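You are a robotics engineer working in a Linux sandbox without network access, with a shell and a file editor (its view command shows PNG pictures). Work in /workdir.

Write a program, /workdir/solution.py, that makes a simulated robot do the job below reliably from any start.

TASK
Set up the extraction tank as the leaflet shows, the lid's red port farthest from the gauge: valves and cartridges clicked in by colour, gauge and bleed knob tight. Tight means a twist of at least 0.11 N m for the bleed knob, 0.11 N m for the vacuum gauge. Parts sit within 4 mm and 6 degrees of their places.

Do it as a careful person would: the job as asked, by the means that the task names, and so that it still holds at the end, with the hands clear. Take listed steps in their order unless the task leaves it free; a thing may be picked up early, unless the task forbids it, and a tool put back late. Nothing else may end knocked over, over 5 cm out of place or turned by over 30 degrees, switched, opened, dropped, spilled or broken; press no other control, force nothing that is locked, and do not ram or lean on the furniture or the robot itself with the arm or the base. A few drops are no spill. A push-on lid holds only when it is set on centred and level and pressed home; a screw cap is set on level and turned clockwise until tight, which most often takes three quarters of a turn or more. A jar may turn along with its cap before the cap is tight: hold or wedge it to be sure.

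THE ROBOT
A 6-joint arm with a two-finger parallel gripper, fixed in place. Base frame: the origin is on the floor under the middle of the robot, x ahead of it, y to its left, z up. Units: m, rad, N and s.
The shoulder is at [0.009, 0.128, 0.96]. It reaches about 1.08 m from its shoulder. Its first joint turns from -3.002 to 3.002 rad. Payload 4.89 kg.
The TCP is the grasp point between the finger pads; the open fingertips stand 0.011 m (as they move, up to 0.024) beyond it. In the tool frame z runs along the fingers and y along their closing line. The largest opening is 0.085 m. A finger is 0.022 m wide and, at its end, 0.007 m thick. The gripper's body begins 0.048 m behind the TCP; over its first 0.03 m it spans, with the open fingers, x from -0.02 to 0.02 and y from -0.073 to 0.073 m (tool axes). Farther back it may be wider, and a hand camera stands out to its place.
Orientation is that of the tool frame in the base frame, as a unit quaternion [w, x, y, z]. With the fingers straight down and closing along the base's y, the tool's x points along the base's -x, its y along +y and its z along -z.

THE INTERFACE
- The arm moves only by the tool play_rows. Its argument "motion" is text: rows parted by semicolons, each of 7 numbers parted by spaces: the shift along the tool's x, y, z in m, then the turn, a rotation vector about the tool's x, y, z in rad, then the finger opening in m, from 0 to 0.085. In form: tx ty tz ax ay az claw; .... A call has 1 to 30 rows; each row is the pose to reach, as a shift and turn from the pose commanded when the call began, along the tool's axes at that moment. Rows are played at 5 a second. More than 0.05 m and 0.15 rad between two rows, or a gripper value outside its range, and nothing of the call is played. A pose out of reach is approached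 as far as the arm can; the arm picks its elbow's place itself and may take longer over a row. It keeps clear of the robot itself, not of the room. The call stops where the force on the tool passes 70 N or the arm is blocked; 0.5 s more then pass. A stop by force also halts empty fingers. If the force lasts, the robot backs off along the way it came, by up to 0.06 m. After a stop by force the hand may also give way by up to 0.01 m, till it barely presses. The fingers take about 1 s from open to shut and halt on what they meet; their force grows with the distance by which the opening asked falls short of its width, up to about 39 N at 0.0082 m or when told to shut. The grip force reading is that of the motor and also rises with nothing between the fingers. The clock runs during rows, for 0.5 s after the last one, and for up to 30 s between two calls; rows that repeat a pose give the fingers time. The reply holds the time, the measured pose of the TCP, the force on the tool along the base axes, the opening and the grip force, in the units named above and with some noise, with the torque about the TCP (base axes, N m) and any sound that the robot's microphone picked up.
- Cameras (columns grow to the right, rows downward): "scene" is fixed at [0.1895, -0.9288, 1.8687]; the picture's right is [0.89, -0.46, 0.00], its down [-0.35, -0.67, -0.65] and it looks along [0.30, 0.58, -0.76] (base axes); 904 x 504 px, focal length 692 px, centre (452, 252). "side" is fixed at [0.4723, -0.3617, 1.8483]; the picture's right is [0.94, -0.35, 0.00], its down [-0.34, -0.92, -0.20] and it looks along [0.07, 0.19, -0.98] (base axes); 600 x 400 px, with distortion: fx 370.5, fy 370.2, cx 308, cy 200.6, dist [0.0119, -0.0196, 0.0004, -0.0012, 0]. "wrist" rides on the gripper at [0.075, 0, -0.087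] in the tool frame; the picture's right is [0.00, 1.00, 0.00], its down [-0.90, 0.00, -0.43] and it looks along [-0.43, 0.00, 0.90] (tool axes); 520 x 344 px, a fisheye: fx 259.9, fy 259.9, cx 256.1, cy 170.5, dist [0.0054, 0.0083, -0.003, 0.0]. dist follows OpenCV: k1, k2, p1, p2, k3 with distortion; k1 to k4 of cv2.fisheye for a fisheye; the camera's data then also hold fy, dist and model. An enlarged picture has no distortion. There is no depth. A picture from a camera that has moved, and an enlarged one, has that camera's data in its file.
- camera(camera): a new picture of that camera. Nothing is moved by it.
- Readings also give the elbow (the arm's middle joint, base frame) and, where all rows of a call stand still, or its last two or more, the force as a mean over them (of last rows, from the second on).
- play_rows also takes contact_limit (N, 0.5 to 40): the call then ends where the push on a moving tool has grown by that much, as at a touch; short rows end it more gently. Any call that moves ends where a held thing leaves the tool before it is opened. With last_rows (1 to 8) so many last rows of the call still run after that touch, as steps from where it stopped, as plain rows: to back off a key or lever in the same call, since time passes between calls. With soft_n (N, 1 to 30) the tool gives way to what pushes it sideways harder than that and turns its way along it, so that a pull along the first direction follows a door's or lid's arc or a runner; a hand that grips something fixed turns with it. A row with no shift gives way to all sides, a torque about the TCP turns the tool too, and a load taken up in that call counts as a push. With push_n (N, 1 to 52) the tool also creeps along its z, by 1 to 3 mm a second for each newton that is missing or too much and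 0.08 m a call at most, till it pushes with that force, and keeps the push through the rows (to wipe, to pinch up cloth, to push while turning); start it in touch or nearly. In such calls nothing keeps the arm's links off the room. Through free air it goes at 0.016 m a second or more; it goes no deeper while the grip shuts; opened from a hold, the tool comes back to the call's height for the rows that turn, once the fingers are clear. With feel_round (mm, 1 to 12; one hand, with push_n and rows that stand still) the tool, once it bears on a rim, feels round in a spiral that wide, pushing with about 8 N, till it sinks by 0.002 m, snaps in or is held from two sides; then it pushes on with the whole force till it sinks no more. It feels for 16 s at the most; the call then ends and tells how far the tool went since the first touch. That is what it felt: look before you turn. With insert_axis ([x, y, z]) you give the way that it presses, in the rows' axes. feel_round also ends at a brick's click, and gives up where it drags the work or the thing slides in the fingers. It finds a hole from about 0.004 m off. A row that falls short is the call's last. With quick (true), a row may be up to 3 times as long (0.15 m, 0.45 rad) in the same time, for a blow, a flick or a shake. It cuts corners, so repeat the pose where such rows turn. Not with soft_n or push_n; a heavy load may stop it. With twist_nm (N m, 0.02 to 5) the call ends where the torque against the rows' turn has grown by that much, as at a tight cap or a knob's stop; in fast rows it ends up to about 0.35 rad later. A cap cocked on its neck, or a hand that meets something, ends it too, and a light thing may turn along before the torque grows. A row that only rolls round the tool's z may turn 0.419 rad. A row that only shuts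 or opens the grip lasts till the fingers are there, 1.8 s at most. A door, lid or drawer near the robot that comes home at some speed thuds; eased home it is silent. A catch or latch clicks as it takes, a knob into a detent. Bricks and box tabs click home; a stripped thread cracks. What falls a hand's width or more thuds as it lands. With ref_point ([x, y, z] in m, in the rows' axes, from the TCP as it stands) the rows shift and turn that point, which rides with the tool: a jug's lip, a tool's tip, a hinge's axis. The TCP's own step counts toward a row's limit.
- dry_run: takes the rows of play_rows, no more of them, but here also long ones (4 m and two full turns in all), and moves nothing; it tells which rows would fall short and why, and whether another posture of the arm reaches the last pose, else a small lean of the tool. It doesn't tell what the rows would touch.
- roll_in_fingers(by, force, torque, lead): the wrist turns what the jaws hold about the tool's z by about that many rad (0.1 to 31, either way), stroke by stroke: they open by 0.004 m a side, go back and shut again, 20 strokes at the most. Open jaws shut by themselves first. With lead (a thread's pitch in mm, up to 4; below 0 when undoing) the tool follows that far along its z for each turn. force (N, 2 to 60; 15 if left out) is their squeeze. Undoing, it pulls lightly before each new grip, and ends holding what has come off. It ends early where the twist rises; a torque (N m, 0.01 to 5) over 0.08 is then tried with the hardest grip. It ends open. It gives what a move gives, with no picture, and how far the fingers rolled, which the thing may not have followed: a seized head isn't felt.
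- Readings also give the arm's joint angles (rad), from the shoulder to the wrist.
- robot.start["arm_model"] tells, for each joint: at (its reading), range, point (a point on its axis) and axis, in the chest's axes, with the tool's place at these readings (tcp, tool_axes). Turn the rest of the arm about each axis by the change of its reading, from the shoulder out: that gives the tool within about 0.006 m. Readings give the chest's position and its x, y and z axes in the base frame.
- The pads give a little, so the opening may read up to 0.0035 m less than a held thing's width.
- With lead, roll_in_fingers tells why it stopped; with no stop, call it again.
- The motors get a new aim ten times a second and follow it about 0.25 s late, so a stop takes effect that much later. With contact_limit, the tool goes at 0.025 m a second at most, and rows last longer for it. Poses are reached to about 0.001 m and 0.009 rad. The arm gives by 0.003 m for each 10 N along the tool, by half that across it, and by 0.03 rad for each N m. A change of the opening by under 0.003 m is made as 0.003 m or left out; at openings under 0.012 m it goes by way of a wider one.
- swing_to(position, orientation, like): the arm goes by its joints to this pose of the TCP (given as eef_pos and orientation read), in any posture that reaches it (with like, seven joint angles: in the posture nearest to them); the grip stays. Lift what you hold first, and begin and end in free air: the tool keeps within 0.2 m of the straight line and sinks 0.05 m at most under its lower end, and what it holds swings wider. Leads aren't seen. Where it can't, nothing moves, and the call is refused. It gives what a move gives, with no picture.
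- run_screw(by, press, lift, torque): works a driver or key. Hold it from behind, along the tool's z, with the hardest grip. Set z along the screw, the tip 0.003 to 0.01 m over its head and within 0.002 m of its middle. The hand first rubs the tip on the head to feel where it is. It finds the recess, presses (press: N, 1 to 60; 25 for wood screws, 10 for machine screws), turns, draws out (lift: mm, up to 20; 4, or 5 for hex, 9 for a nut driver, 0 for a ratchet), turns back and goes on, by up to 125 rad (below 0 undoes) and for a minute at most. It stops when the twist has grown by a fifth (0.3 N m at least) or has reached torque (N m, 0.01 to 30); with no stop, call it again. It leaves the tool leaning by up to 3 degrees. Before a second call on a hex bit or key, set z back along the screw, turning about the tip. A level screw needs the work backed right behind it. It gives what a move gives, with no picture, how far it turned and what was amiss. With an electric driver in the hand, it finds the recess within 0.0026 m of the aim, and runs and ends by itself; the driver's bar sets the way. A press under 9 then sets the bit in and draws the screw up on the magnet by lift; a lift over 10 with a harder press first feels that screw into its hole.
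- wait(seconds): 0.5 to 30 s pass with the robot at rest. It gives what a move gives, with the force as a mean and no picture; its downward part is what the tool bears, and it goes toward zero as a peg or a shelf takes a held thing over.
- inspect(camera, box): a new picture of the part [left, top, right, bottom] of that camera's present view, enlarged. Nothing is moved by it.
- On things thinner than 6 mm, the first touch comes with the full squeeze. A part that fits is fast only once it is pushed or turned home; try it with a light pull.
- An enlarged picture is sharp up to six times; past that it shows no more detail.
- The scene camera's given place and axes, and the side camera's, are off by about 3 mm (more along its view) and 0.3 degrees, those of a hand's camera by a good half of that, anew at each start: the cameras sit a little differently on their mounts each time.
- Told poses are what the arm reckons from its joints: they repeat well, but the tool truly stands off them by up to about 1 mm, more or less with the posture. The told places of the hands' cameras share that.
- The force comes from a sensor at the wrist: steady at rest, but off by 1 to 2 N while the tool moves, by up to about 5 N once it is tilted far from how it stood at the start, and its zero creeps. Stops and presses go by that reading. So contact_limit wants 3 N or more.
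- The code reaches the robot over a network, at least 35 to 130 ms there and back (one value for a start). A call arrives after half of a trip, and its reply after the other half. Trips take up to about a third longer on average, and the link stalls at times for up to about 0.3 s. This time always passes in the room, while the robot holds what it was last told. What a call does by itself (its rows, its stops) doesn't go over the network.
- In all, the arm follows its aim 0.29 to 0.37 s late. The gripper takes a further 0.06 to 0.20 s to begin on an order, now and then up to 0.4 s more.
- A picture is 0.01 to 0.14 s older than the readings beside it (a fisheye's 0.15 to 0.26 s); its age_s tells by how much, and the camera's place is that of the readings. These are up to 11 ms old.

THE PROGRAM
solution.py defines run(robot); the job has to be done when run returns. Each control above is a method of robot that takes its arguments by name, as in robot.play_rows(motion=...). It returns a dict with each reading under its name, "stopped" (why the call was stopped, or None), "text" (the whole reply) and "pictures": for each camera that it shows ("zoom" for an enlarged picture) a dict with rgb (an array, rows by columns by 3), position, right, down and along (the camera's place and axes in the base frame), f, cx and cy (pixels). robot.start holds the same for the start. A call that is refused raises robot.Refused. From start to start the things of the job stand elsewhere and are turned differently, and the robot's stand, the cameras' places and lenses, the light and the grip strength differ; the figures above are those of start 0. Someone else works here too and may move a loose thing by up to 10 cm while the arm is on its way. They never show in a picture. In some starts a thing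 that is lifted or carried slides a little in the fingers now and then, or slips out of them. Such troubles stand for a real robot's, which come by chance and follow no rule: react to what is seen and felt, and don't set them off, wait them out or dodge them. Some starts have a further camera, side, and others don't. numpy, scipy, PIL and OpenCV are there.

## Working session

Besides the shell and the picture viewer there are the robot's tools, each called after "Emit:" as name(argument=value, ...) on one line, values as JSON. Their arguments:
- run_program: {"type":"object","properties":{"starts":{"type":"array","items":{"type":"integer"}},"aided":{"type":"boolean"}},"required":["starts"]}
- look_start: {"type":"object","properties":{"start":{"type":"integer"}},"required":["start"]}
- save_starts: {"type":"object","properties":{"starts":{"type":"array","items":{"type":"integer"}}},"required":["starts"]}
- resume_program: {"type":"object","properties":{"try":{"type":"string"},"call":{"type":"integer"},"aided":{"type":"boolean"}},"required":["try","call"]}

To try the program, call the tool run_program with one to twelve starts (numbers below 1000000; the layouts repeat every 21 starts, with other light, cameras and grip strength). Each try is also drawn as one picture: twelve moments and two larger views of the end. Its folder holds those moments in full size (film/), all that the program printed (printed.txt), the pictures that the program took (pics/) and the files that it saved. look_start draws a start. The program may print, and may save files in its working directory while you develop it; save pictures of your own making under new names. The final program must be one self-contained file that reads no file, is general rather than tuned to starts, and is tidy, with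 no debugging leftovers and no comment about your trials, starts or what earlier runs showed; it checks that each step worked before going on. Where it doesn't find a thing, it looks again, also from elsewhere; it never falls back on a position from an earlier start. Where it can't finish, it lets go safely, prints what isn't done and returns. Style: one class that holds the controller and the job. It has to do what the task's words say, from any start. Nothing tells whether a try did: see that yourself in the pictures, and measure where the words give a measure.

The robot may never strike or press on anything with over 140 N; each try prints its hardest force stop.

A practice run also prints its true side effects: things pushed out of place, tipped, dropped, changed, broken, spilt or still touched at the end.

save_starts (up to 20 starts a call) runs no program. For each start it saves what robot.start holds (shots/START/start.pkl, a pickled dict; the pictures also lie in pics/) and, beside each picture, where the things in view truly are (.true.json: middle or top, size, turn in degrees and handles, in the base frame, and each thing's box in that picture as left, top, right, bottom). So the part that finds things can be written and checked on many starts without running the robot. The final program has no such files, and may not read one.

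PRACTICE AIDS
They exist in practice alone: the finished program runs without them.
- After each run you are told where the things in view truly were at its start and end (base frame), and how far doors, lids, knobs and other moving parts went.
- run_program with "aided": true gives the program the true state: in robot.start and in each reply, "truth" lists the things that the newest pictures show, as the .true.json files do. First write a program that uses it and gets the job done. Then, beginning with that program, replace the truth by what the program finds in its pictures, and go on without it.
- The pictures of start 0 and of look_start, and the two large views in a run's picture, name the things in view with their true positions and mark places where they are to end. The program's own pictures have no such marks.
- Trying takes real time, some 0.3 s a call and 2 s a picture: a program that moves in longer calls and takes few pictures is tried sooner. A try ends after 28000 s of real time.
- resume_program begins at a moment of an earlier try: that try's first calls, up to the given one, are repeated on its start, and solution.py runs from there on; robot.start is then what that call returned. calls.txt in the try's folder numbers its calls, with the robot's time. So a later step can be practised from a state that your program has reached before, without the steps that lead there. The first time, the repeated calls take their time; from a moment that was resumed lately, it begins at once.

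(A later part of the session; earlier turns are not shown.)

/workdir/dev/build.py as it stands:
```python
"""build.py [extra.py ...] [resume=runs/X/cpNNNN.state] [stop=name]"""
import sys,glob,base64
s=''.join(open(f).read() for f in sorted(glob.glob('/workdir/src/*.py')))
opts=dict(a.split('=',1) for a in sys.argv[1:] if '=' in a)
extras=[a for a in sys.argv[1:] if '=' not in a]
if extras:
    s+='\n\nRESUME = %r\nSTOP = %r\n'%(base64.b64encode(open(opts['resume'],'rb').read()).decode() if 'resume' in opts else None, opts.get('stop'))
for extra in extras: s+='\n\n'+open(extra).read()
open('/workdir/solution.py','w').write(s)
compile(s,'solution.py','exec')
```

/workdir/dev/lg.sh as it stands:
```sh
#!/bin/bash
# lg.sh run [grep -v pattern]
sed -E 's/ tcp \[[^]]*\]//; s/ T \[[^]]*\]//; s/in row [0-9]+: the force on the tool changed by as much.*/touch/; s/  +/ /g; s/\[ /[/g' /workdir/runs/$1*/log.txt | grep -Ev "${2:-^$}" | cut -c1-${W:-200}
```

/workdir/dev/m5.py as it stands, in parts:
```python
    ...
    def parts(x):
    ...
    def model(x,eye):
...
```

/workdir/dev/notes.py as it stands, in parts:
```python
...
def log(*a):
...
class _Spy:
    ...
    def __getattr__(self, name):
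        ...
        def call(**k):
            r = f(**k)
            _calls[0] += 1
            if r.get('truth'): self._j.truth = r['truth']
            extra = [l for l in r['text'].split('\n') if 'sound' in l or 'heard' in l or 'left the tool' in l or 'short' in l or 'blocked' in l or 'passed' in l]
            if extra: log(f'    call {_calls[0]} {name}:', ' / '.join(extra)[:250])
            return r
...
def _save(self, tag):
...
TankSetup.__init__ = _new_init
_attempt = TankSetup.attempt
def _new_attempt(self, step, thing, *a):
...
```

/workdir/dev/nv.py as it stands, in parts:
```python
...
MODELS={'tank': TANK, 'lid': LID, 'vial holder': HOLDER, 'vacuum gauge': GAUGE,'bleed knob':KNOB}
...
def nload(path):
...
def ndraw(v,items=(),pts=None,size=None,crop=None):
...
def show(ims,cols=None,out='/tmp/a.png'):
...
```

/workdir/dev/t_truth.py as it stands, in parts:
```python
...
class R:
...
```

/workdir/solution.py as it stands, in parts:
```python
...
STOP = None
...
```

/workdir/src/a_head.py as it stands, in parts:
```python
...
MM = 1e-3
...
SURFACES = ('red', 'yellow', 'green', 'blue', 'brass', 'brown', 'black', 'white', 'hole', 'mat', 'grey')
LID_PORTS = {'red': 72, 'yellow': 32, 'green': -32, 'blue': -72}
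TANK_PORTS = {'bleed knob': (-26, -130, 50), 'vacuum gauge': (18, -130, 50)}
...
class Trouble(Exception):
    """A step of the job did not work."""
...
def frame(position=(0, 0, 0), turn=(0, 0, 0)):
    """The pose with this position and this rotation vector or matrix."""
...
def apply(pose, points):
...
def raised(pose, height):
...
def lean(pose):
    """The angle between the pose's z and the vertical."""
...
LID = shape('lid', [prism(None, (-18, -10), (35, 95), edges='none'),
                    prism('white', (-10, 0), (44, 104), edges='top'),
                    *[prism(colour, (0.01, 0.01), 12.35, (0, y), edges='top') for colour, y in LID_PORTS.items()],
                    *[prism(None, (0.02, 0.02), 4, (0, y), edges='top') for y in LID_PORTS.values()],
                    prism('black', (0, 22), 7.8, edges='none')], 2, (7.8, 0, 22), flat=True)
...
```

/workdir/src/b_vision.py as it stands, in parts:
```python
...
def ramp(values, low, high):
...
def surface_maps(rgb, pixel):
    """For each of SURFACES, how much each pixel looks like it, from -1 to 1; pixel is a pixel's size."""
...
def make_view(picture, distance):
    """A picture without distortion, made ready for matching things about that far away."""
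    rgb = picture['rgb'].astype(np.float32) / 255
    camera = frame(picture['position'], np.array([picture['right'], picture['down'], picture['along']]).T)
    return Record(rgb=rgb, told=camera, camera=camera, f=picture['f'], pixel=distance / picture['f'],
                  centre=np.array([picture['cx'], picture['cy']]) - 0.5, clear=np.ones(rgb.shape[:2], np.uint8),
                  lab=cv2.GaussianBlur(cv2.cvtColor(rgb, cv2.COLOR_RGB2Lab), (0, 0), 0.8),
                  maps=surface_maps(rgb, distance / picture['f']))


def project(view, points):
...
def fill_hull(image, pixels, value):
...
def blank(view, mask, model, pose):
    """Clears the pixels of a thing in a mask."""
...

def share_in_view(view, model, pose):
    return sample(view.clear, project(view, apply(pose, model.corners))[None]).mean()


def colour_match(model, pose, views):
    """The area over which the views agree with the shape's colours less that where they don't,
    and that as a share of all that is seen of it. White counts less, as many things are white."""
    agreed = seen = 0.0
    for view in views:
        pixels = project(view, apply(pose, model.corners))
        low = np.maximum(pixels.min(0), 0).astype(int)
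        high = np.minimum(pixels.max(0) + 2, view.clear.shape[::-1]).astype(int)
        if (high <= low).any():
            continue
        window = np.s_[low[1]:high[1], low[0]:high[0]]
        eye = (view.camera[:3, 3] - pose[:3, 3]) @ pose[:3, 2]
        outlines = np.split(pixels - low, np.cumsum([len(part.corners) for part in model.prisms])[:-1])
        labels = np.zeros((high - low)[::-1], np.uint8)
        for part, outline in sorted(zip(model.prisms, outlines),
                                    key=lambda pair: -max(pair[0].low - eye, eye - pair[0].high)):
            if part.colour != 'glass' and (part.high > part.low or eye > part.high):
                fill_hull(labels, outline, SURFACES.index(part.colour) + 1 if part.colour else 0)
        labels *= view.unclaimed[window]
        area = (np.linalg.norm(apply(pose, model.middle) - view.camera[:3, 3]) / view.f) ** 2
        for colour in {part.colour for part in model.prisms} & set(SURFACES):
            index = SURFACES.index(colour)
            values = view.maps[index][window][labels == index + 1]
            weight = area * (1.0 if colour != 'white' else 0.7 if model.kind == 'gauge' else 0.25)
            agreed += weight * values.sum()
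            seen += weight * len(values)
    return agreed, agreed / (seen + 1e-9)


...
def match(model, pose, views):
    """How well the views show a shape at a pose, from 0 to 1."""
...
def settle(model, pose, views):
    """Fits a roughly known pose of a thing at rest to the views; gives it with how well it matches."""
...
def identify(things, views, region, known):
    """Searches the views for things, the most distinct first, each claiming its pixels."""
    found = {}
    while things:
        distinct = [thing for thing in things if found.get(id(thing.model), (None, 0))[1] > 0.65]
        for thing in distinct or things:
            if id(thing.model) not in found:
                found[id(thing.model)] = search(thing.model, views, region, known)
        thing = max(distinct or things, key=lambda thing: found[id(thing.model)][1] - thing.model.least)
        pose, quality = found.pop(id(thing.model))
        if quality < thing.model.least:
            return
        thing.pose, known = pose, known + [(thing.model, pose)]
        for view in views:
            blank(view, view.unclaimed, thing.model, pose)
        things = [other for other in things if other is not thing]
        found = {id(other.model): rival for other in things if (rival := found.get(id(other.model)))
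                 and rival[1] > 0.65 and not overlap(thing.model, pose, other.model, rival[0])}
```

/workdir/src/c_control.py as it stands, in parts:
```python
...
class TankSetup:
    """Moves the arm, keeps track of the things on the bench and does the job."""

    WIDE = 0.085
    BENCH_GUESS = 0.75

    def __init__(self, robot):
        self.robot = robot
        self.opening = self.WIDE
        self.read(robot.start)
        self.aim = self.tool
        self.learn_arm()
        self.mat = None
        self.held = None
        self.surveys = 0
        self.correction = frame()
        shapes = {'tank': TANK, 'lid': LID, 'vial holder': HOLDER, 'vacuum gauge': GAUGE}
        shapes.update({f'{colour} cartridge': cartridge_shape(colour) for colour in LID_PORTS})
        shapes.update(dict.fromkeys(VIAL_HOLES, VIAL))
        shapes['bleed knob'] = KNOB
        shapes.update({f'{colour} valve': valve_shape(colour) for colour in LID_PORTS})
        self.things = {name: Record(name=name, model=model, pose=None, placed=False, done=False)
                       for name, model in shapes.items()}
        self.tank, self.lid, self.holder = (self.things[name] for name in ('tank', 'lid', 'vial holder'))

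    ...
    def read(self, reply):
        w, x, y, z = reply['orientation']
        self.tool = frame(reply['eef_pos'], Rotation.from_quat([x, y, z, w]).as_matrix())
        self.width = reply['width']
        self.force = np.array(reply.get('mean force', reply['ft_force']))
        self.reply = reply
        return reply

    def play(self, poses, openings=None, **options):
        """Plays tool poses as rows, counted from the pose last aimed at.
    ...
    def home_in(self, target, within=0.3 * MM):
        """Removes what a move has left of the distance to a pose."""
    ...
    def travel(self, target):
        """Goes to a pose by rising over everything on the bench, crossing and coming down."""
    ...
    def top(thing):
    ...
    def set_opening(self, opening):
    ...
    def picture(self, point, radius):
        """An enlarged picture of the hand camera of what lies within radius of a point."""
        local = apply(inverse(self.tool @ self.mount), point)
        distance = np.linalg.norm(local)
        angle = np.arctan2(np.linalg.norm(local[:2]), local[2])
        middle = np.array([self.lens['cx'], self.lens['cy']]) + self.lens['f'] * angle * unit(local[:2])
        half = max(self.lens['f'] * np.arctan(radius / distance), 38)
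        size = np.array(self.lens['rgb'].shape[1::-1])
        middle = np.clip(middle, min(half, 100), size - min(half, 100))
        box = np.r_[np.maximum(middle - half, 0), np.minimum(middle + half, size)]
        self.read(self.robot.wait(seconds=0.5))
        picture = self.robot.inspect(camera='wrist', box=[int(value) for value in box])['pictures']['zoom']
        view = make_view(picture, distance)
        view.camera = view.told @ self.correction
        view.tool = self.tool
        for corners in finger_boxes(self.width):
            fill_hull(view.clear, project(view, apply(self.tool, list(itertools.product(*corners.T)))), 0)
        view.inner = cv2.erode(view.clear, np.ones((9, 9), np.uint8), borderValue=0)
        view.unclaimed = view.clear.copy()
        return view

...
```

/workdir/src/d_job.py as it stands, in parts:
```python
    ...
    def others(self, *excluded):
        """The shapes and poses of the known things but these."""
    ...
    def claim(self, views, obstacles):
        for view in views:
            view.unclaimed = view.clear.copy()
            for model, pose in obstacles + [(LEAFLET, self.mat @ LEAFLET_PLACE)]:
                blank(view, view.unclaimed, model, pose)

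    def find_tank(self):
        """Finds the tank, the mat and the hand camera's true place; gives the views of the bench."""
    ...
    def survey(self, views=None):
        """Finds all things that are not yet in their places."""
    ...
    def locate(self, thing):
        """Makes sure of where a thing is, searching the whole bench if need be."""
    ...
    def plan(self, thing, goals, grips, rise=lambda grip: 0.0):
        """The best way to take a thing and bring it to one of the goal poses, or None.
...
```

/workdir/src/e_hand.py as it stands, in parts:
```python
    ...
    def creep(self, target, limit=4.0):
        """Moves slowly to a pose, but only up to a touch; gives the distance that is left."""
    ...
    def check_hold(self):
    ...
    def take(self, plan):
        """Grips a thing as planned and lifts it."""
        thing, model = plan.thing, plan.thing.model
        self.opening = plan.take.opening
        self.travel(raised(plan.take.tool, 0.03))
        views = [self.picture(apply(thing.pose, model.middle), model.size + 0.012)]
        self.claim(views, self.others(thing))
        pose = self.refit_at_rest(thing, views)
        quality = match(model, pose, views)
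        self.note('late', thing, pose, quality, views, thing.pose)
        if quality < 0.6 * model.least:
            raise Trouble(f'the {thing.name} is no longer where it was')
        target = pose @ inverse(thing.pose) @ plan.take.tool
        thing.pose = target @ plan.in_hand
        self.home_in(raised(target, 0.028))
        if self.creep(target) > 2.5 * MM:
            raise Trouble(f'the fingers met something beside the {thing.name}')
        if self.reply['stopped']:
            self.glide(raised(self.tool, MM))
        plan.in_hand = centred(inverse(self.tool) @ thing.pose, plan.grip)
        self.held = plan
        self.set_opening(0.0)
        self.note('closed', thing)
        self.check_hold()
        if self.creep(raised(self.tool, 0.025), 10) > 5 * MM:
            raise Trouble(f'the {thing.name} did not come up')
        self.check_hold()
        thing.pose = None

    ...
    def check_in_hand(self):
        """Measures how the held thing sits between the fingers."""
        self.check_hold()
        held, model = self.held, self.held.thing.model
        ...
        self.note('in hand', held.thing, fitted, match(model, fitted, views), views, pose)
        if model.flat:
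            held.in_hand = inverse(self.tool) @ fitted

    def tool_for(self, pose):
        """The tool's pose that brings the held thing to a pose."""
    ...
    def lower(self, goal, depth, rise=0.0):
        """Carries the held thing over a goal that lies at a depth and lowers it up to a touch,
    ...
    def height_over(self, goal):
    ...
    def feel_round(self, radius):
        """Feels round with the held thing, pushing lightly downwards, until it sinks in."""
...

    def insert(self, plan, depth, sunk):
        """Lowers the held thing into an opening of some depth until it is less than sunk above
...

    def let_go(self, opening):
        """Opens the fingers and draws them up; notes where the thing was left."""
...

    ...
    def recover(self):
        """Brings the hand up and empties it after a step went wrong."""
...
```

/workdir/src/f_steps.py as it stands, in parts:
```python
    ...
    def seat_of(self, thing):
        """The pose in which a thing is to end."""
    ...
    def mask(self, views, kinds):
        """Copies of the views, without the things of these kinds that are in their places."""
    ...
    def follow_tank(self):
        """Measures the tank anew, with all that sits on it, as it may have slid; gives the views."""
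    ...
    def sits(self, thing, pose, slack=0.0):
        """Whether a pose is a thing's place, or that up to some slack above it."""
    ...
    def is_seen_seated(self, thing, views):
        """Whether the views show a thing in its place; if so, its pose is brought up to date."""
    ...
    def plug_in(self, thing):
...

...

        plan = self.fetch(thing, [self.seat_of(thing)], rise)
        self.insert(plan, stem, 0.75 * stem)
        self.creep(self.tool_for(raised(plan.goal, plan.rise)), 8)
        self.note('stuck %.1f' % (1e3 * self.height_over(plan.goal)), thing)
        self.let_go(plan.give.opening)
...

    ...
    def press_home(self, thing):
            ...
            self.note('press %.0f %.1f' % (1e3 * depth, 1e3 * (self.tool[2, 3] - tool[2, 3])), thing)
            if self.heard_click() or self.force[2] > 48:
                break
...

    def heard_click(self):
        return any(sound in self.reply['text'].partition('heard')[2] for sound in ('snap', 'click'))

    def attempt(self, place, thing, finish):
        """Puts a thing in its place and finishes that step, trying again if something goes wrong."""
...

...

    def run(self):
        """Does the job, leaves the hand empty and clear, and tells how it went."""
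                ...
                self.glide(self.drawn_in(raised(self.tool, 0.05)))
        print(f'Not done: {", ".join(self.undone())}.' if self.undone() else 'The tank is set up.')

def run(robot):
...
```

```bash
cd /workdir; W=220 dev/lg.sh 023 "closed" | head -40
```

```text
== checkpoint 698 before blue cartridge
[1229|707] examine blue cartridge at [667.6 -464.5 788.8] tilt 0.0 q 0.85 | err [0.6 -0.5 0.8] tilt 0 (1)
[1229|707] plan angle=30 firm=5.0 foot=38.4 rise=0.0 merit=9.6 open=33.7 blue cartridge w 0.0 F [0.7 -0.4 0.5] 
[1241|710] late blue cartridge at [667.6 -464.5 788.8] tilt 0.0 q 0.82 moved [-0. 0. -0.] [0. 0. 0.] | err [0.6 -0.5 0.8] tilt 0 (2)
[1256|720] in hand blue cartridge at [792.9 -223.1 907.3] tilt 1.0 q 0.81 moved [-0.4 -0.1 0.5] [-0.4 -1. -0. ] | err [-0.1 -0.1 1.3] tilt 0 (3)
[1260|725] lowered 8.8 blue cartridge w 15.5 F [1.3 0.8 0.3] touch
[1279|727] felt 4.4 blue cartridge w 15.5 F [2.9 0.5 -0.3] touch
[1280|728] stuck 4.7 blue cartridge w 15.5 F [4.3 -1.2 6.4] 
 call 732 play_rows: stopped in row 3: the held thing left the tool; the commanded pose is now the measured one
[1286|732] TROUBLE the arm stopped in row 3: the held thing left the tool; the commanded pose is now the measured one w 0.0 F [2.8 0. -0.5] in row 3: the held thing left the tool; the commande 
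[1294|739] follow lid at [793.4 -171.7 841.1] tilt 0.0 q 0.91 moved [-1.2 -20.1 0. ] [-0. -0. -0.7] | err [1.4 0.3 -4.9] tilt 2 (4)
[1305|746] press touch -4.2 blue cartridge w 0.0 F [1.1 -0.4 -0.2] 
[1305|746] TROUBLE the blue cartridge does not stand in its place w 0.0 F [1.1 -0.4 -0.2] 
[1314|753] follow lid at [793.4 -171.6 841.1] tilt 0.0 q 0.93 moved [0. 0.1 0. ] [-0. -0. -0.1] | err [1.4 0.4 -4.9] tilt 2 (5)
[1324|762] examine blue cartridge at [791.6 -213.2 880.1] tilt 0.0 q 0.58 | err [-119.4 -16.2 128.1] tilt 81 (6)
[1324|762] plan angle=30 firm=5.0 foot=38.4 rise=0.0 merit=9.6 open=33.7 blue cartridge w 0.0 F [1. -0.6 0.2] 
[1335|765] late blue cartridge at [791.6 -213.2 880.1] tilt 0.0 q 0.05 moved [0. -0. 0.] [0. 0. 0.] | err [-119.4 -16.2 128.1] tilt 81 (7)
[1335|765] TROUBLE the blue cartridge is no longer where it was w 33.8 F [2. -0.2 -0.5] 
[1343|772] follow lid at [793.3 -171.4 841.1] tilt 0.0 q 0.93 moved [-0.1 0.2 0. ] [0. 0. 0.1] | err [1.3 0.6 -4.9] tilt 2 (8)
[1353|781] examine blue cartridge at [791.6 -204.9 876.5] tilt 0.0 q 0.56 | err [-119.4 -7.9 124.5] tilt 81 (9)
[1353|781] plan angle=30 firm=5.0 foot=38.4 rise=0.0 merit=9.6 open=33.7 blue cartridge w 33.8 F [1.4 -0.4 -0.1] 
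[1364|784] late blue cartridge at [791.6 -204.9 876.5] tilt 0.0 q 0.06 moved [0. -0. -0.] [0. 0. 0.] | err [-119.4 -7.9 124.5] tilt 81 (10)
[1364|784] TROUBLE the blue cartridge is no longer where it was w 33.8 F [2.3 -0.9 -0.1] 
[1372|791] follow lid at [793.5 -171.4 841.1] tilt 0.0 q 0.94 moved [0.2 -0.1 0. ] [0. 0. 0.] | err [1.5 0.6 -4.9] tilt 2 (11)
[1382|800] examine blue cartridge at [789.3 -197.7 876.7] tilt 0.0 q 0.59 | err [-121.7 -0.7 124.7] tilt 81 (12)
[1382|800] plan angle=30 firm=5.0 foot=38.4 rise=0.0 merit=9.6 open=33.7 blue cartridge w 33.8 F [1.1 -0.3 0.2] 
[1393|803] late blue cartridge at [789.3 -197.7 876.7] tilt 0.0 q 0.05 moved [-0. -0. 0.] [0. 0. 0.] | err [-121.7 -0.7 124.7] tilt 81 (13)
[1393|803] TROUBLE the blue cartridge is no longer where it was w 33.8 F [2.7 -0.2 0.2] 
[1401|810] follow lid at [793.3 -171.6 841.1] tilt 0.0 q 0.94 moved [-0.1 -0.2 0. ] [0. 0. 0.1] | err [1.3 0.4 -4.9] tilt 2 (14)
[1411|819] examine blue cartridge at [787.3 -192.1 875.3] tilt 0.0 q 0.58 | err [-123.7 4.9 123.3] tilt 81 (15)
[1411|819] plan angle=30 firm=5.0 foot=38.4 rise=0.0 merit=9.5 open=33.7 blue cartridge w 33.8 F [1.2 -0.2 0.4] 
[1421|822] late blue cartridge at [787.3 -192.1 875.3] tilt 0.0 q 0.09 moved [0. -0. -0.] [0. 0. 0.] | err [-123.7 4.9 123.3] tilt 81 (16)
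[1421|822] TROUBLE the blue cartridge is no longer where it was w 33.8 F [2.5 0.2 0.1] 
[1430|829] follow lid at [793.3 -171.5 841.1] tilt 0.0 q 0.94 moved [-0.1 0.1 0. ] [0. 0. 0.] | err [1.3 0.5 -4.9] tilt 2 (17)
[1440|838] examine blue cartridge at [797.8 -191.7 861.8] tilt 0.0 q 0.57 | err [-113.2 5.3 109.8] tilt 81 (18)
[1440|838] plan angle=30 firm=5.0 foot=38.4 rise=0.0 merit=9.6 open=33.7 blue cartridge w 33.8 F [0.3 -1. 0.1] 
[1448|841] late blue cartridge at [797.8 -191.7 861.8] tilt 0.0 q 0.05 moved [-0. -0. 0.] [0. 0. 0.] | err [-113.2 5.3 109.8] tilt 81 (19)
[1448|841] TROUBLE the blue cartridge is no longer where it was w 33.8 F [1.6 0. 0.8] 
[1456|848] follow lid at [793.2 -171.5 841.1] tilt 0.0 q 0.93 moved [-0.1 -0. 0. ] [-0. -0. -0.2] | err [1.2 0.5 -4.9] tilt 2 (20)
[1466|857] examine blue cartridge at [798.2 -192.6 858.7] tilt 0.0 q 0.60 | err [-112.8 4.4 106.7] tilt 81 (21)
```

View /workdir/runs/023_start0/film.png

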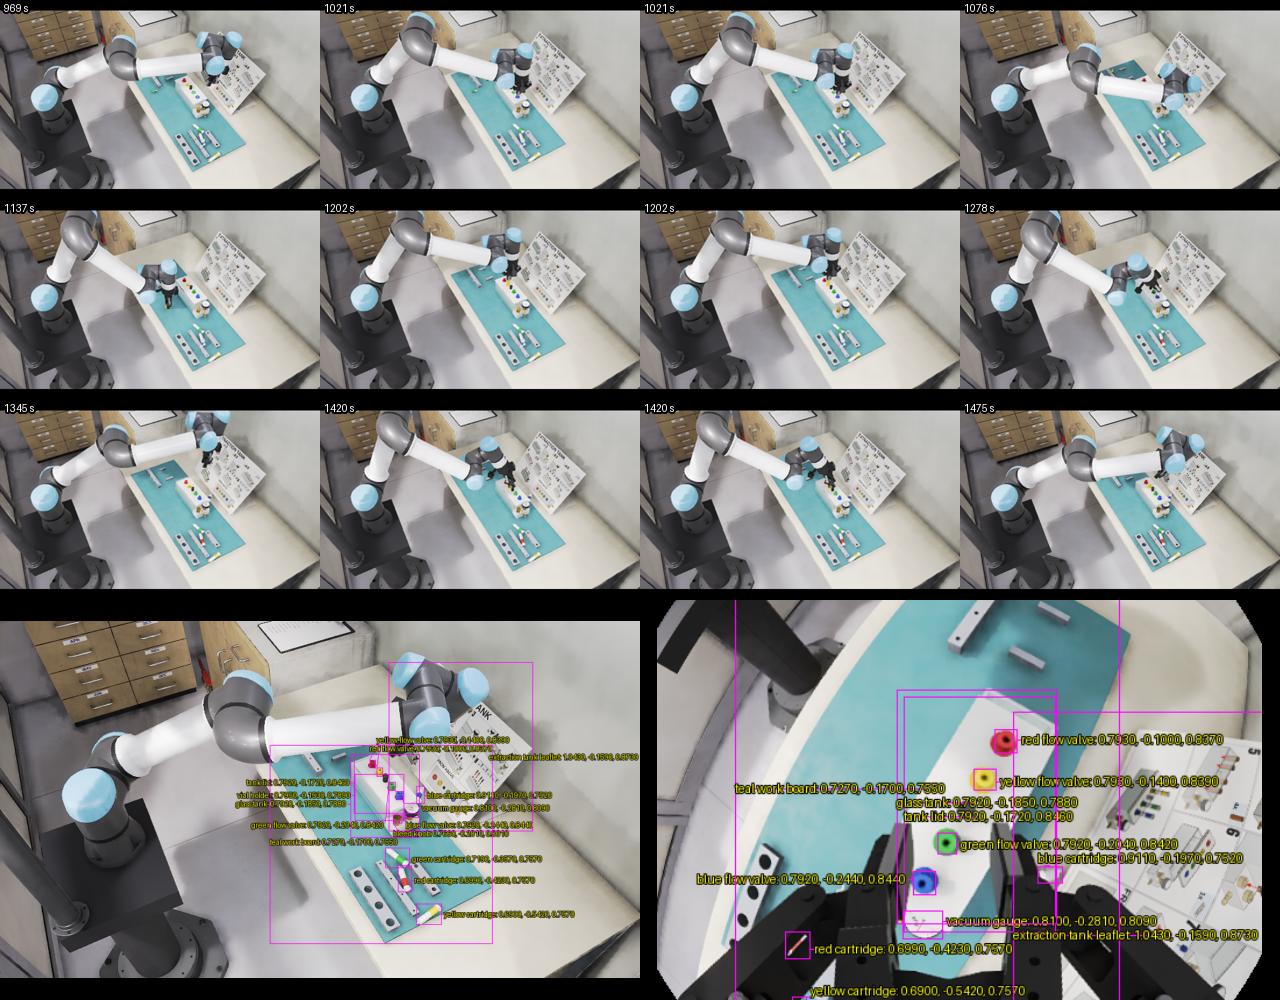

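```bash
cd /workdir && grep -n "^72[4-9] \|^73[0-3] " runs/023_start0/calls.txt | cut -c1-260; ls runs/023_start0/film | head -20; ls runs/023_start0/pics | head
```

```text
724:724 1259.1 s play_rows
725:725 1260.5 s play_rows
726:726 1277.7 s play_rows
727:727 1278.9 s play_rows
728:728 1279.9 s play_rows
729:729 1281.6 s play_rows
730:730 1283.0 s play_rows
731:731 1284.5 s play_rows
732:732 1285.7 s play_rows
733:733 1286.8 s play_rows
00_969s.png
01_1021s.png
02_1021s.png
03_1076s.png
04_1137s.png
05_1202s.png
06_1202s.png
07_1278s.png
08_1345s.png
09_1420s.png
10_1420s.png
11_1475s.png
760_zoom.json
760_zoom.png
763_zoom.json
763_zoom.png
766_zoom.json
766_zoom.png
769_zoom.json
769_zoom.png
772_zoom.json
772_zoom.png
```

View /workdir/runs/023_start0/n003_in_bluecartridge.jpg

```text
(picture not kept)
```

```bash
cd /workdir && python3 - <<'E'
exec(open('/workdir/dev/nv.py').read())
d=nload('023:1'); ims=[]
for v in d.views: ims.append(ndraw(v,crop=(apply(d.pose,(0,0,0.06)),0.03),size=360))
d=nload('023:2'); ims.append(ndraw(d.views[0],crop=(apply(d.pose,(0,0,0.06)),0.03),size=360))
d=nload('023:3'); v=d.views[0]
ims.append(ndraw(v,crop=(apply(d.pose,(0,0,0.07)),0.02),size=360))
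seat=d.things['blue valve'][0]
ims.append(ndraw(v,[(MODELS['blue valve'],seat),(d.model,d.pose)],crop=(apply(d.pose,(0,0,-0.012)),0.03),size=360))
d=nload('023:1'); p=d.things['red cartridge'][0]
for v in d.views[:2]: ims.append(ndraw(v,crop=(apply(p,(0,0,0.05)),0.035),size=360))
show(ims,4)
E
```

```text
(no output)
```

View /tmp/a.png

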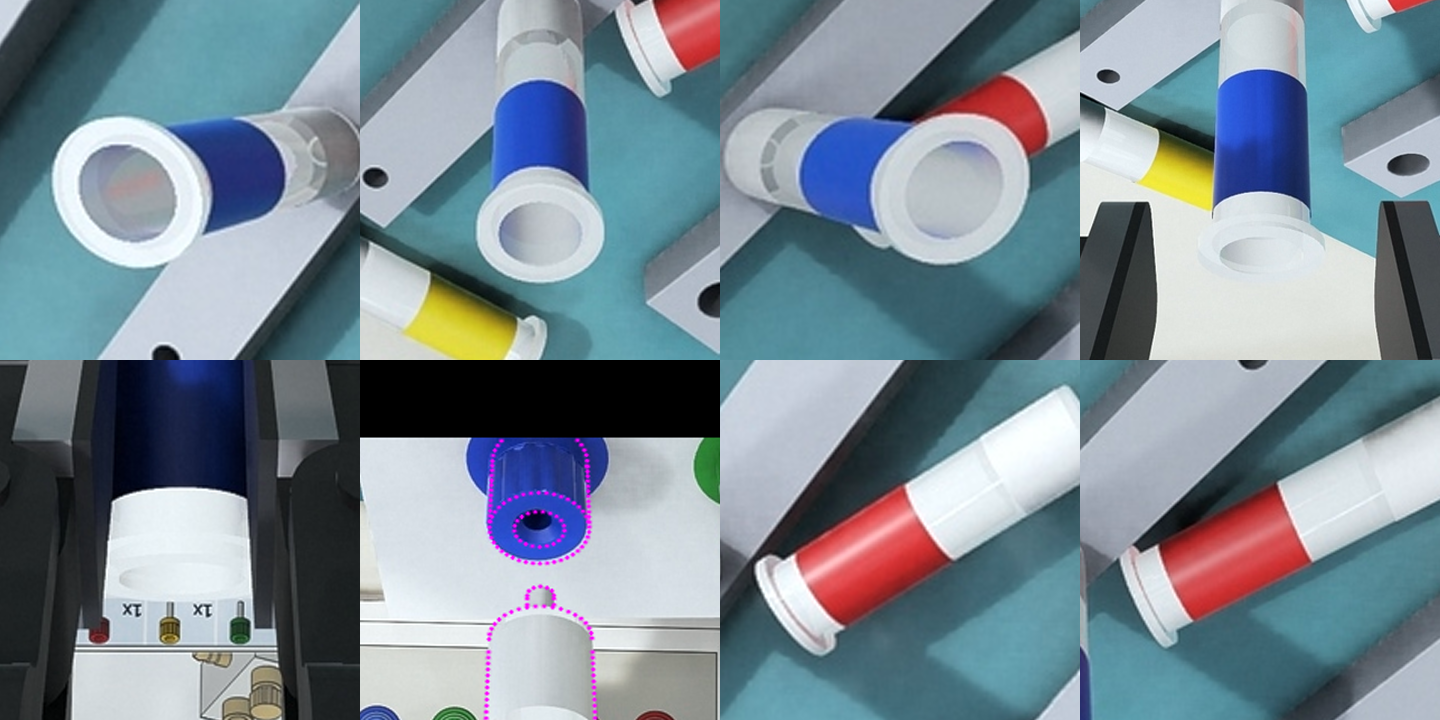

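```bash
cd /workdir && python3 - <<'E'
def sub(f,a,b):
    s=open(f).read(); assert s.count(a)==1,(f,a,s.count(a)); open(f,'w').write(s.replace(a,b))
# claims: white plates leave what lies on them
sub('src/b_vision.py','''def share_in_view(''','''def claim_pixels(view, model, pose):
    """Marks the pixels of a thing as explained, but for those of coloured things lying on its white parts."""
    for part in model.prisms:
        if part.colour != 'glass':
            covered = np.zeros_like(view.clear)
            fill_hull(covered, project(view, apply(pose, part.corners)), 1)
            view.unclaimed[(covered > 0) & ~(view.vivid & (model.flat and part.colour in ('white', None)))] = 0


def share_in_view(''')
sub('src/b_vision.py','''    return Record(rgb=rgb, told=camera''','''    maps = surface_maps(rgb, distance / picture['f'])
    return Record(rgb=rgb, told=camera''')
sub('src/b_vision.py','''                  maps=surface_maps(rgb, distance / picture['f']))''','''                  maps=maps, vivid=maps[:SURFACES.index('white')].max(0) > 0.2)''')
sub('src/b_vision.py','''            blank(view, view.unclaimed, thing.model, pose)''','''            claim_pixels(view, thing.model, pose)''')
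sub('src/d_job.py','''                blank(view, view.unclaimed, model, pose)''','''                claim_pixels(view, model, pose)''')
sub('src/b_vision.py','''    and that as a share of all that is seen of it. White counts less, as many things are white."""
    agreed = seen = 0.0
''','''    and that as a share of all that is seen of it. White counts less, as many things are white."""
    agreed = seen = anchor_seen = anchor_whole = 0.0
    anchor_label = SURFACES.index(model.anchor.colour) + 1
''')
sub('src/b_vision.py','''        labels *= view.unclaimed[window]
''','''        anchor_whole += np.count_nonzero(labels * view.clear[window] == anchor_label)
        labels *= view.unclaimed[window]
        anchor_seen += np.count_nonzero(labels == anchor_label)
''')
sub('src/b_vision.py','''    return agreed, agreed / (seen + 1e-9)''','''    return agreed, agreed / (seen + 1e-9) * (1 if model.flat else ramp(anchor_seen / (anchor_whole + 1), 0.1, 0.35))''')
sub('src/e_hand.py','''        if quality < 0.6 * model.least:
''','''        if quality < 0.6 * model.least:
            thing.pose = None
''')
sub('src/f_steps.py','''        self.set_opening(0.0)
        self.travel(raised(tool, stem + 0.006))
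        self.home_in(raised(tool, stem + 0.006))
''','''        self.travel(raised(tool, stem + 0.008))
        self.set_opening(0.0)
        self.home_in(raised(tool, stem + 0.008))
''')
s=open('src/f_steps.py').read()
i,j=s.index('    def attempt('),s.index('    def run(')
s=s[:i]+'''    def do_step(self, thing):
        """Puts a thing in its place, unless it is there already, and finishes that step."""
        kind = thing.model.kind
        place, finish = ((self.start_thread, self.tighten) if kind in ('knob', 'gauge') else
                         (self.plug_in, self.press_home) if kind in ('valve', 'cartridge') else
                         (self.set_in, self.look_over))
        if not thing.placed:
            self.locate(thing)
            slack = 0.0 if place == self.set_in else thing.model.prisms[0].high - 0.005
            thing.placed = self.sits(thing, thing.pose, slack)
        if not thing.placed:
            place(thing)
        finish(thing)
        thing.done = True

    def undone(self):
        """The things still to do, in the leaflet's order. Among those of one kind, the ones that
        gave trouble come last, and the highest first, as they are most in the way of the others."""
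        things = [thing for thing in self.things.values() if thing is not self.tank and not thing.done]
        return sorted(things, key=lambda thing: (ORDER.index(thing.model.kind), thing.troubles // 2,
                                                 0 if thing.pose is None else -self.top(thing)))

    def last_look(self):
        """Takes up again any cartridge that is not seen in its place."""
        views = self.follow_tank()
        for thing in self.things.values():
            if thing.model.kind == 'cartridge' and not self.is_seen_seated(thing, views):
                thing.placed = thing.done = False
                thing.troubles += 1

    def work(self):
        """Does the steps of the leaflet, going on from a clear state whenever one goes wrong."""
        if self.mat is None:
            self.survey(self.find_tank())
        is_upset = False
        while undone := self.undone():
            if undone[0].troubles >= self.TRIES:
                raise Trouble(f'the {undone[0].name} could not be put in its place')
            try:
                if is_upset:
                    self.recover()
                    self.follow_tank()
                is_upset = False
                self.do_step(undone[0])
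                if len(undone) == 1:
                    self.last_look()
            except (Trouble, self.robot.Refused) as trouble:
                self.note(f'TROUBLE {trouble}')
                undone[0].troubles += 1
                is_upset = True

'''+s[j:]
s=s.replace('''        print(f'Not done: {", ".join(self.undone())}.' if self.undone() else 'The tank is set up.')''','''        names = ', '.join(thing.name for thing in self.undone())
        print(f'Not done: {names}.' if names else 'The tank is set up.')''')
open('src/f_steps.py','w').write(s)
sub('src/c_control.py',"placed=False, done=False)","placed=False, done=False, troubles=0)")
sub('src/c_control.py',"    BENCH_GUESS = 0.75\n","    BENCH_GUESS = 0.75\n    TRIES = 8\n")
sub('src/a_head.py',"LID_PORTS = ","ORDER = ('knob', 'gauge', 'holder', 'vial', 'lid', 'valve', 'cartridge')\nLID_PORTS = ")
s=open('dev/notes.py').read()
s=s[:s.index('_attempt = TankSetup.attempt')]+'''_attempt = TankSetup.do_step
def _new_attempt(self, thing):
    _save(self, f'before {thing.name}')
    if STOP and thing.name.startswith(STOP): raise SystemExit
    if thing.troubles >= MAX_TROUBLES: raise SystemExit
    return _attempt(self, thing)
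TankSetup.do_step = _new_attempt
MAX_TROUBLES = 5
'''
s=s.replace("or 'passed' in l]","or 'passed' in l or 'feel_round' in k and ('went' in l or 'stopped in' in l)]")
open('dev/notes.py','w').write(s)
E
cat > dev/x3.py <<'E'
_feel = TankSetup.feel_round
def _tip(self, tag):
    pose = self.tool @ self.held.in_hand
    views = [self.picture(pose[:3, 3], 0.012)]
    self.note(tag, self.held.thing, pose, 0, views, self.seat_of(self.held.thing))
def _new_feel(self, radius):
    _tip(self, 'tip0')
    _feel(self, radius)
    log(self.reply['text'].replace('\n', ' / ')[:100], self.force)
    _tip(self, 'tip1')
TankSetup.feel_round = _new_feel
MAX_TROUBLES = 2
E
python3 - <<'E'
exec(open('/workdir/dev/t_truth.py').read())
d=nload('023:4'); job=TankSetup(R(0)); job.mat=d.mat
for n,(p,pl) in d.things.items(): job.things[n].pose=p; job.things[n].placed=pl
pose,q=settle(LID,d.before,job.mask(d.views,('valve','cartridge'))); print((pose[:3,3]-d.before[:3,3])*1e3,np.degrees(lean(pose)),q)
d=nload('023:6')
for n,(p,pl) in d.things.items(): job.things[n].pose=p; job.things[n].placed=pl
job.claim(d.views,job.others(job.things['blue cartridge'])); print(match(d.model,d.pose,d.views))
E
python3 dev/build.py dev/notes.py dev/x3.py resume=runs/022_start0/cp0698.state
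```

```text
[ -1.17 -20.08   4.36] 2.409876493739115 0.905533287050029
0.045657453948361355
```

Emit:
resume_program(try="022_start0", call=698, aided=true)

```text
start 0: the program ran to its end; ended at 2010 s after 509 calls; force stops 0; side effects: none; picture: runs/024_start0/film.png
truly, at the start (base frame, m): vial holder middle [0.582, 0.186, 0.781], turned -97.0 degrees; collecting vial middle [0.724, -0.32, 0.776], turned 90.0 degrees; collecting vial middle [0.616, -0.221, 0.776], turned 28.0 degrees; collecting vial middle [0.687, -0.315, 0.776], turned -139.0 degrees; collecting vial middle [0.565, -0.505, 0.776], turned 5.0 degrees; tank lid middle [0.767, 0.1, 0.776], turned -90.0 degrees; red flow valve middle [0.648, 0.058, 0.756], turned -120.0 degrees; red cartridge middle [0.701, -0.423, 0.757], turned 72.0 degrees; yellow flow valve middle [0.706, 0.165, 0.756], turned 77.0 degrees; yellow cartridge middle [0.69, -0.544, 0.757], turned -172.0 degrees; green flow valve middle [0.634, -0.006, 0.756], turned 4.0 degrees; green cartridge middle [0.717, -0.357, 0.757], turned 105.0 degrees; blue flow valve middle [0.677, 0.126, 0.768], turned -90.0 degrees; blue cartridge middle [0.667, -0.464, 0.788], turned -90.0 degrees; bleed knob middle [0.742, -0.586, 0.753], turned 162.0 degrees; vacuum gauge middle [0.774, -0.428, 0.769], turned -36.0 degrees
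truly, at the end (base frame, m): vial holder middle [0.796, -0.149, 0.789], turned -91.0 degrees; tank lid middle [0.793, -0.148, 0.842], turned -91.0 degrees; red flow valve middle [0.794, -0.076, 0.836], turned -63.0 degrees; red cartridge middle [0.925, -0.063, 0.749], turned 137.0 degrees; yellow flow valve middle [0.793, -0.116, 0.836], turned -45.0 degrees; yellow cartridge middle [0.939, -0.1, 0.749], turned 169.0 degrees; green flow valve middle [0.792, -0.18, 0.836], turned -52.0 degrees; green cartridge middle [0.792, -0.181, 0.882], turned 140.0 degrees; blue flow valve middle [0.792, -0.22, 0.836], turned -106.0 degrees; blue cartridge middle [0.91, -0.235, 0.752], turned -137.0 degrees; bleed knob middle [0.765, -0.277, 0.801], turned 165.0 degrees; vacuum gauge middle [0.809, -0.278, 0.809], turned -45.0 degrees; glass tank middle [0.793, -0.181, 0.788], turned -91.0 degrees; extraction tank leaflet middle [1.043, -0.159, 0.873], turned -93.0 degrees; teal work board middle [0.727, -0.17, 0.755], turned -90.0 degrees
```

```bash
cd /workdir; W=230 dev/lg.sh 024 "closed|late|follow" | head -90
```

```text
== checkpoint 698 before blue cartridge
[1229|707] examine blue cartridge at [667.6 -464.3 788.8] tilt 0.0 q 0.86 | err [0.6 -0.3 0.8] tilt 0 (1)
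[1229|707] plan angle=30 firm=5.0 foot=38.4 rise=0.0 merit=9.6 open=33.7 blue cartridge w 0.0 F [1.1 -0.1 0.6] 
[1256|720] in hand blue cartridge at [794.8 -224.2 907.6] tilt 1.2 q 0.81 moved [-0.8 -0. 0.9] [-0.5 -1. -0. ] | err [-0.2 -0.2 1.6] tilt 0 (3)
[1261|725] lowered 8.1 blue cartridge w 15.5 F [2.8 0.8 1.4] touch
[1262|727] tip0 blue cartridge at [794.4 -223.6 891.1] tilt 0.3 q 0.00 moved [-0.1 -0. 8.1] [-0.2 -0.2 -0.3] | err [0.4 0.4 1.1] tilt 0 (4)
 call 728 play_rows: the tool went since the first touch: [0.0004, -0.0004, -0.0014]
clock: 1279.4 / eef_pos: [0.78, -0.2243, 0.9165] / orientation: [0.258, -0.003, 0.966, 0.0] / ft_for [2.98 0.77 5.73]
[1280|730] tip1 blue cartridge at [794.6 -224.3 888.9] tilt 0.1 q 0.00 moved [0.1 -0.6 5.8] [-0.1 0. 0.4] | err [1.6 -0.3 -0.1] tilt 4 (5)
[1282|731] felt 6.4 blue cartridge w 15.5 F [2.8 -0.2 2.9] touch
[1283|732] stuck 6.0 blue cartridge w 15.5 F [3. 0.3 1.7] touch
 call 733 play_rows: heard: thud
[1296|741] press touch -4.0 blue cartridge w 0.0 F [0.9 0.6 0.5] 
[1296|741] TROUBLE the blue cartridge does not stand in its place w 0.0 F [0.9 0.6 0.5] 
== checkpoint 748 before blue cartridge
[1316|757] examine blue cartridge at [793.1 -216.2 876. ] tilt 0.0 q 0.09 | err [-116.9 18.8 124. ] tilt 81 (7)
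[1358|793] survey w 0.0 F [1.8 -0.1 -0.4] 
[1376|802] examine blue cartridge at [910.9 -234.9 753.1] tilt 80.0 q 0.82 | err [0.9 0.1 1.1] tilt 81 (8)
[1376|802] TROUBLE there is no room for the fingers at the blue cartridge w 0.0 F [0.7 -0.1 0.9] 
== checkpoint 809 before red cartridge
[1398|818] examine red cartridge at [699.3 -422.7 757.8] tilt 88.2 q 0.82 | err [0.3 0.3 0.8] tilt 88 (10)
[1398|818] restage upright=False angle=1.5707963267948966 red cartridge w 0.0 F [0.2 -0.7 0.7] 
[1423|831] in hand red cartridge at [659.7 -150. 775.4] tilt 95.0 q 0.73 moved [-1.2 0.3 -1.6] [0.1 4.8 0. ] | err [1.7 1. 1.4] tilt 90 (12)
[1428|836] lowered -0.5 red cartridge w 15.1 F [1.5 0.3 1.3] touch
[1443|847] examine red cartridge at [657.5 -150.1 757.4] tilt 87.4 q 0.82 | err [0.5 -0.1 0.4] tilt 88 (13)
[1443|847] plan angle=-53 firm=5.0 foot=16.2 rise=0.0 merit=8.3 open=33.7 red cartridge w 25.9 F [0.5 0.1 0.6] 
[1469|860] in hand red cartridge at [792.9 -79.2 908.1] tilt 0.5 q 0.86 moved [0.2 0.7 1.4] [0.2 -0.2 0. ] | err [0.9 -0.2 1.1] tilt 1 (15)
[1474|865] lowered 7.5 red cartridge w 15.1 F [-0.5 0.2 1.2] touch
[1475|867] tip0 red cartridge at [792.3 -79.5 890.5] tilt 0.3 q 0.00 moved [-0.3 0.2 7.5] [0.1 -0.3 -74.9] | err [0.3 -0.5 0.5] tilt 1 (16)
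 call 868 play_rows: the tool went since the first touch: [0.0014, -0.0009, -0.001]
clock: 1492.1 / eef_pos: [0.7985, -0.0985, 0.8917] / orientation: [-0.349, 0.546, 0.71, 0.275] / ft_ [-0.87 0.09 6.02]
[1493|870] tip1 red cartridge at [793.8 -80.2 889.2] tilt 0.8 q 0.00 moved [1.2 -0.6 6.1] [0.9 0.2 -75. ] | err [0.8 -0.2 0.2] tilt 1 (17)
[1494|871] felt 6.2 red cartridge w 15.1 F [0.5 3.6 2.9] touch
[1496|872] stuck 6.1 red cartridge w 15.1 F [-1.2 2.8 3.6] touch
[1509|877] press touch -4.1 red cartridge w 0.0 F [0.9 -0.7 1.1] 
[1509|877] TROUBLE the red cartridge does not stand in its place w 0.0 F [0.9 -0.7 1.1] 
== checkpoint 884 before red cartridge
[1529|893] examine red cartridge at [793.6 -92.4 870.6] tilt 0.0 q 0.07 | err [-126.4 -30.4 118.6] tilt 81 (19)
[1572|929] survey w 0.0 F [1.2 0.3 0.6] 
[1591|938] examine red cartridge at [920.5 -62.1 753.1] tilt 80.1 q 0.88 | err [0.5 -0.1 1.1] tilt 81 (20)
[1591|938] TROUBLE there is no room for the fingers at the red cartridge w 0.0 F [0.8 0. 0.1] 
== checkpoint 945 before yellow cartridge
[1613|954] examine yellow cartridge at [690.9 -542.1 757.9] tilt 88.0 q 0.84 | err [0.9 -0.1 0.9] tilt 88 (22)
[1613|954] restage upright=False angle=-1.5707963267948966 yellow cartridge w 0.0 F [0.5 -0.3 0.6] 
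[1641|967] in hand yellow cartridge at [657.9 -151. 774.4] tilt 90.1 q 0.79 moved [-0.4 0.3 -0.7] [-0.3 -0. 0. ] | err [0.9 -0. 1.4] tilt 90 (24)
[1646|972] lowered 0.5 yellow cartridge w 15.1 F [1.3 0.3 1.2] touch
[1658|983] examine yellow cartridge at [659. -151. 757.3] tilt 87.8 q 0.89 | err [1. -0. 0.3] tilt 88 (25)
[1658|983] plan angle=-45 firm=5.0 foot=18.1 rise=0.0 merit=8.5 open=33.7 yellow cartridge w 25.9 F [0.4 0.6 0.7] 
[1682|996] in hand yellow cartridge at [794.6 -118.5 907.8] tilt 0.1 q 0.78 moved [0.1 0.1 1.2] [0.3 -0.4 -0. ] | err [0.6 -0.5 0.8] tilt 1 (27)
[1687|1001] lowered 6.9 yellow cartridge w 15.1 F [-0.8 -0.4 1.5] touch
[1688|1003] tip0 yellow cartridge at [793.3 -118.1 890. ] tilt 0.3 q 0.00 moved [-0.9 0.3 6.9] [0.2 -0.2 -74.8] | err [0.3 -0.1 -0. ] tilt 1 (28)
 call 1004 play_rows: the tool went since the first touch: [0.0001, 0.0, -0.0012]
clock: 1705.1 / eef_pos: [0.7988, -0.1361, 0.8947] / orientation: [-0.304, 0.557, 0.736, 0.235] / ft [-1. 0.44 5.99]
[1706|1006] tip1 yellow cartridge at [793.9 -118.5 888.7] tilt 0.5 q 0.00 moved [-0.2 -0.1 5.7] [0.5 -0. -73.9] | err [-0.1 0.5 -0.3] tilt 3 (29)
[1707|1007] felt 5.7 yellow cartridge w 15.1 F [-0.6 0. 3. ] touch
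[1709|1008] stuck 6.0 yellow cartridge w 15.1 F [-0.7 0.2 2.6] touch
[1725|1017] press touch -4.6 yellow cartridge w 0.0 F [1.5 0. 0.5] 
[1725|1017] TROUBLE the yellow cartridge does not stand in its place w 0.0 F [1.5 0. 0.5] 
== checkpoint 1024 before yellow cartridge
[1745|1033] examine yellow cartridge at [789.4 -108.3 882.8] tilt 0.0 q 0.07 | err [-149.6 -8.3 133.8] tilt 88 (31)
[1787|1069] survey yellow cartridge w 0.0 F [1.6 -0.4 0.1] 
[1836|1105] survey yellow cartridge w 0.0 F [1.6 0.5 0.8] 
[1890|1141] survey w 0.0 F [0.6 0.1 0.2] 
[1910|1150] examine yellow cartridge at [607.4 -754.4 793.8] tilt 41.1 q 0.10 | err [-331.6 -654.4 44.8] tilt 88 (32)
[1910|1150] TROUBLE the yellow cartridge was not found w 0.0 F [1. 0.1 -0.2] 
== checkpoint 1157 before green cartridge
[1932|1166] examine green cartridge at [719.4 -357.1 757.3] tilt 87.8 q 0.88 | err [0.4 -0.1 0.3] tilt 88 (34)
[1932|1166] plan angle=45 firm=5.0 foot=33.8 rise=0.0 merit=8.6 open=33.7 green cartridge w 0.0 F [0.2 -0.6 0.3] 
[1953|1176] in hand green cartridge at [794.3 -180.3 906.6] tilt 0.8 q 0.47 moved [0.2 -0.1 -0. ] [-0.3 -0.6 -0. ] | err [0.3 0.7 0.6] tilt 1 (36)
[1958|1181] lowered 7.4 green cartridge w 15.1 F [2.1 0.1 1.2] touch
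[1959|1183] tip0 green cartridge at [793. -180.2 890.5] tilt 0.3 q 0.00 moved [-0.5 0.1 7.4] [0.3 -0.1 -29.9] | err [0. 0.8 0.5] tilt 0 (37)
 call 1184 play_rows: the tool went since the first touch: [0.0, -0.0003, -0.0022]
clock: 1976.6 / eef_pos: [0.7769, -0.1711, 0.9099] / orientation: [0.373, 0.24, 0.891, -0.098] / ft_ [2.74 1.12 5.65]
[1978|1186] tip1 green cartridge at [792.9 -180.3 888. ] tilt 0.4 q 0.00 moved [-0.6 0.1 4.9] [0.2 -0.4 -29.3] | err [-0.1 0.7 -0. ] tilt 2 (38)
[1979|1187] felt 3.0 green cartridge w 15.1 F [2.7 1.1 1.3] touch
[1980|1188] stuck 3.1 green cartridge w 15.1 F [0.4 0.9 6.1] 
[1995|1197] press touch 4.1 green cartridge w 0.0 F [0.4 -0.3 1.4] touch
[1997|1198] press 2 3.7 green cartridge w 0.0 F [0.9 0. 10.7] 
[1998|1199] press 5 2.6 green cartridge w 0.0 F [0.9 0.4 13.9] 
 call 1200 play_rows: heard: snap
[2000|1200] press 8 -1.2 green cartridge w 0.0 F [1.2 0.2 13.5] heard: snap
[2010|1207] confirm green cartridge at [793.3 -180.6 883.9] tilt 1.0 q 0.75 moved [0.3 -0.9 0.9] [0.9 0.3 0. ] | err [1.3 0.4 1.9] tilt 1 (40)
== checkpoint 1207 before yellow cartridge
```

```bash
cd /workdir && python3 - <<'E'
def sub(f,a,b):
    s=open(f).read(); assert s.count(a)==1,(f,a,s.count(a)); open(f,'w').write(s.replace(a,b))
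sub('src/c_control.py','''        self.reply = reply
        return reply
''','''        self.has_clicked |= any(sound in reply['text'].partition('heard')[2] for sound in ('snap', 'click'))
        self.reply = reply
        return reply

    def pause(self):
        """Lets the arm come to rest; gives the force on the tool."""
        self.read(self.robot.wait(seconds=0.5))
        return self.force
''')
sub('src/c_control.py',"        self.read(self.robot.wait(seconds=0.5))\n        picture","        self.pause()\n        picture")
sub('src/c_control.py',"        self.read(robot.start)\n","        self.has_clicked = False\n        self.read(robot.start)\n")
sub('src/c_control.py',"    TRIES = 8\n","    TRIES = 8\n    GIVE = np.array([0.15, 0.15, 0.3]) * MM\n")
sub('src/f_steps.py','''    def heard_click(self):
        return any(sound in self.reply['text'].partition('heard')[2] for sound in ('snap', 'click'))

''','')
sub('src/f_steps.py',"self.heard_click()","self.has_clicked")
sub('src/f_steps.py',"        kind = thing.model.kind\n        place","        kind, self.has_clicked = thing.model.kind, False\n        place")
s=open('src/e_hand.py').read()
i,j=s.index('    def insert('),s.index('    def let_go(')
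s=s[:i]+'''    def bear_down(self, loads):
        """Pushes the held thing down with one load after the other, giving way to the sides, until
        it clicks or is as low as planned; gives how high above its goal it then is."""
        held = self.held
        for load in loads:
            left = self.height_over(held.goal) - held.rise
            if self.has_clicked or left < 0.3 * MM:
                break
            excess = self.pause() - held.idle_force - load * Z
            shift = self.tool[:3, :3] @ (self.GIVE * (excess @ self.tool[:3, :3]))
            self.note('bear %d h %.1f dF %s' % (load, 1e3 * self.height_over(held.goal), (self.force - held.idle_force).round(1)), held.thing)
            self.play([frame(shift) @ self.aim])
        self.check_hold()
        return self.height_over(held.goal)

    def insert(self, plan, depth, sunk, loads=()):
        """Lowers and pushes the held thing into an opening of some depth until it is less than sunk
        above its goal, feeling for the opening if it lands on the rim."""
        self.lower(plan.goal, depth, plan.rise)
        if max(sunk, depth - 2 * MM) < self.bear_down(loads[:4]) < depth + 3 * MM:
            self.feel_round(4)
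            self.creep(self.tool_for(raised(plan.goal, plan.rise or -0.003)))
            self.note('felt %.1f' % (1e3 * self.height_over(plan.goal)), self.held.thing)
        if not -3 * MM < self.bear_down(loads[2:]) < sunk:
            raise Trouble(f'the {plan.thing.name} did not go into its place')

'''+s[j:]
open('src/e_hand.py','w').write(s)
sub('src/e_hand.py',"        if model.flat:\n            held.in_hand","        held.idle_force = self.force\n        if model.flat:\n            held.in_hand")
sub('src/f_steps.py','''        self.insert(plan, stem, 0.75 * stem)
        self.creep(self.tool_for(raised(plan.goal, plan.rise)), 8)
''','''        self.insert(plan, stem, 0.0145 if thing.model.kind == 'valve' else 0.0045,
                    (4, 4, 6, 6, 6, 9, 9, 9, 12, 12, 15, 15, 18, 21, 24))
''')
E
cat > dev/x3.py <<'E'
MAX_TROUBLES = 1
E
python3 dev/build.py dev/notes.py dev/x3.py resume=runs/022_start0/cp0698.state
```

```text
(no output)
```

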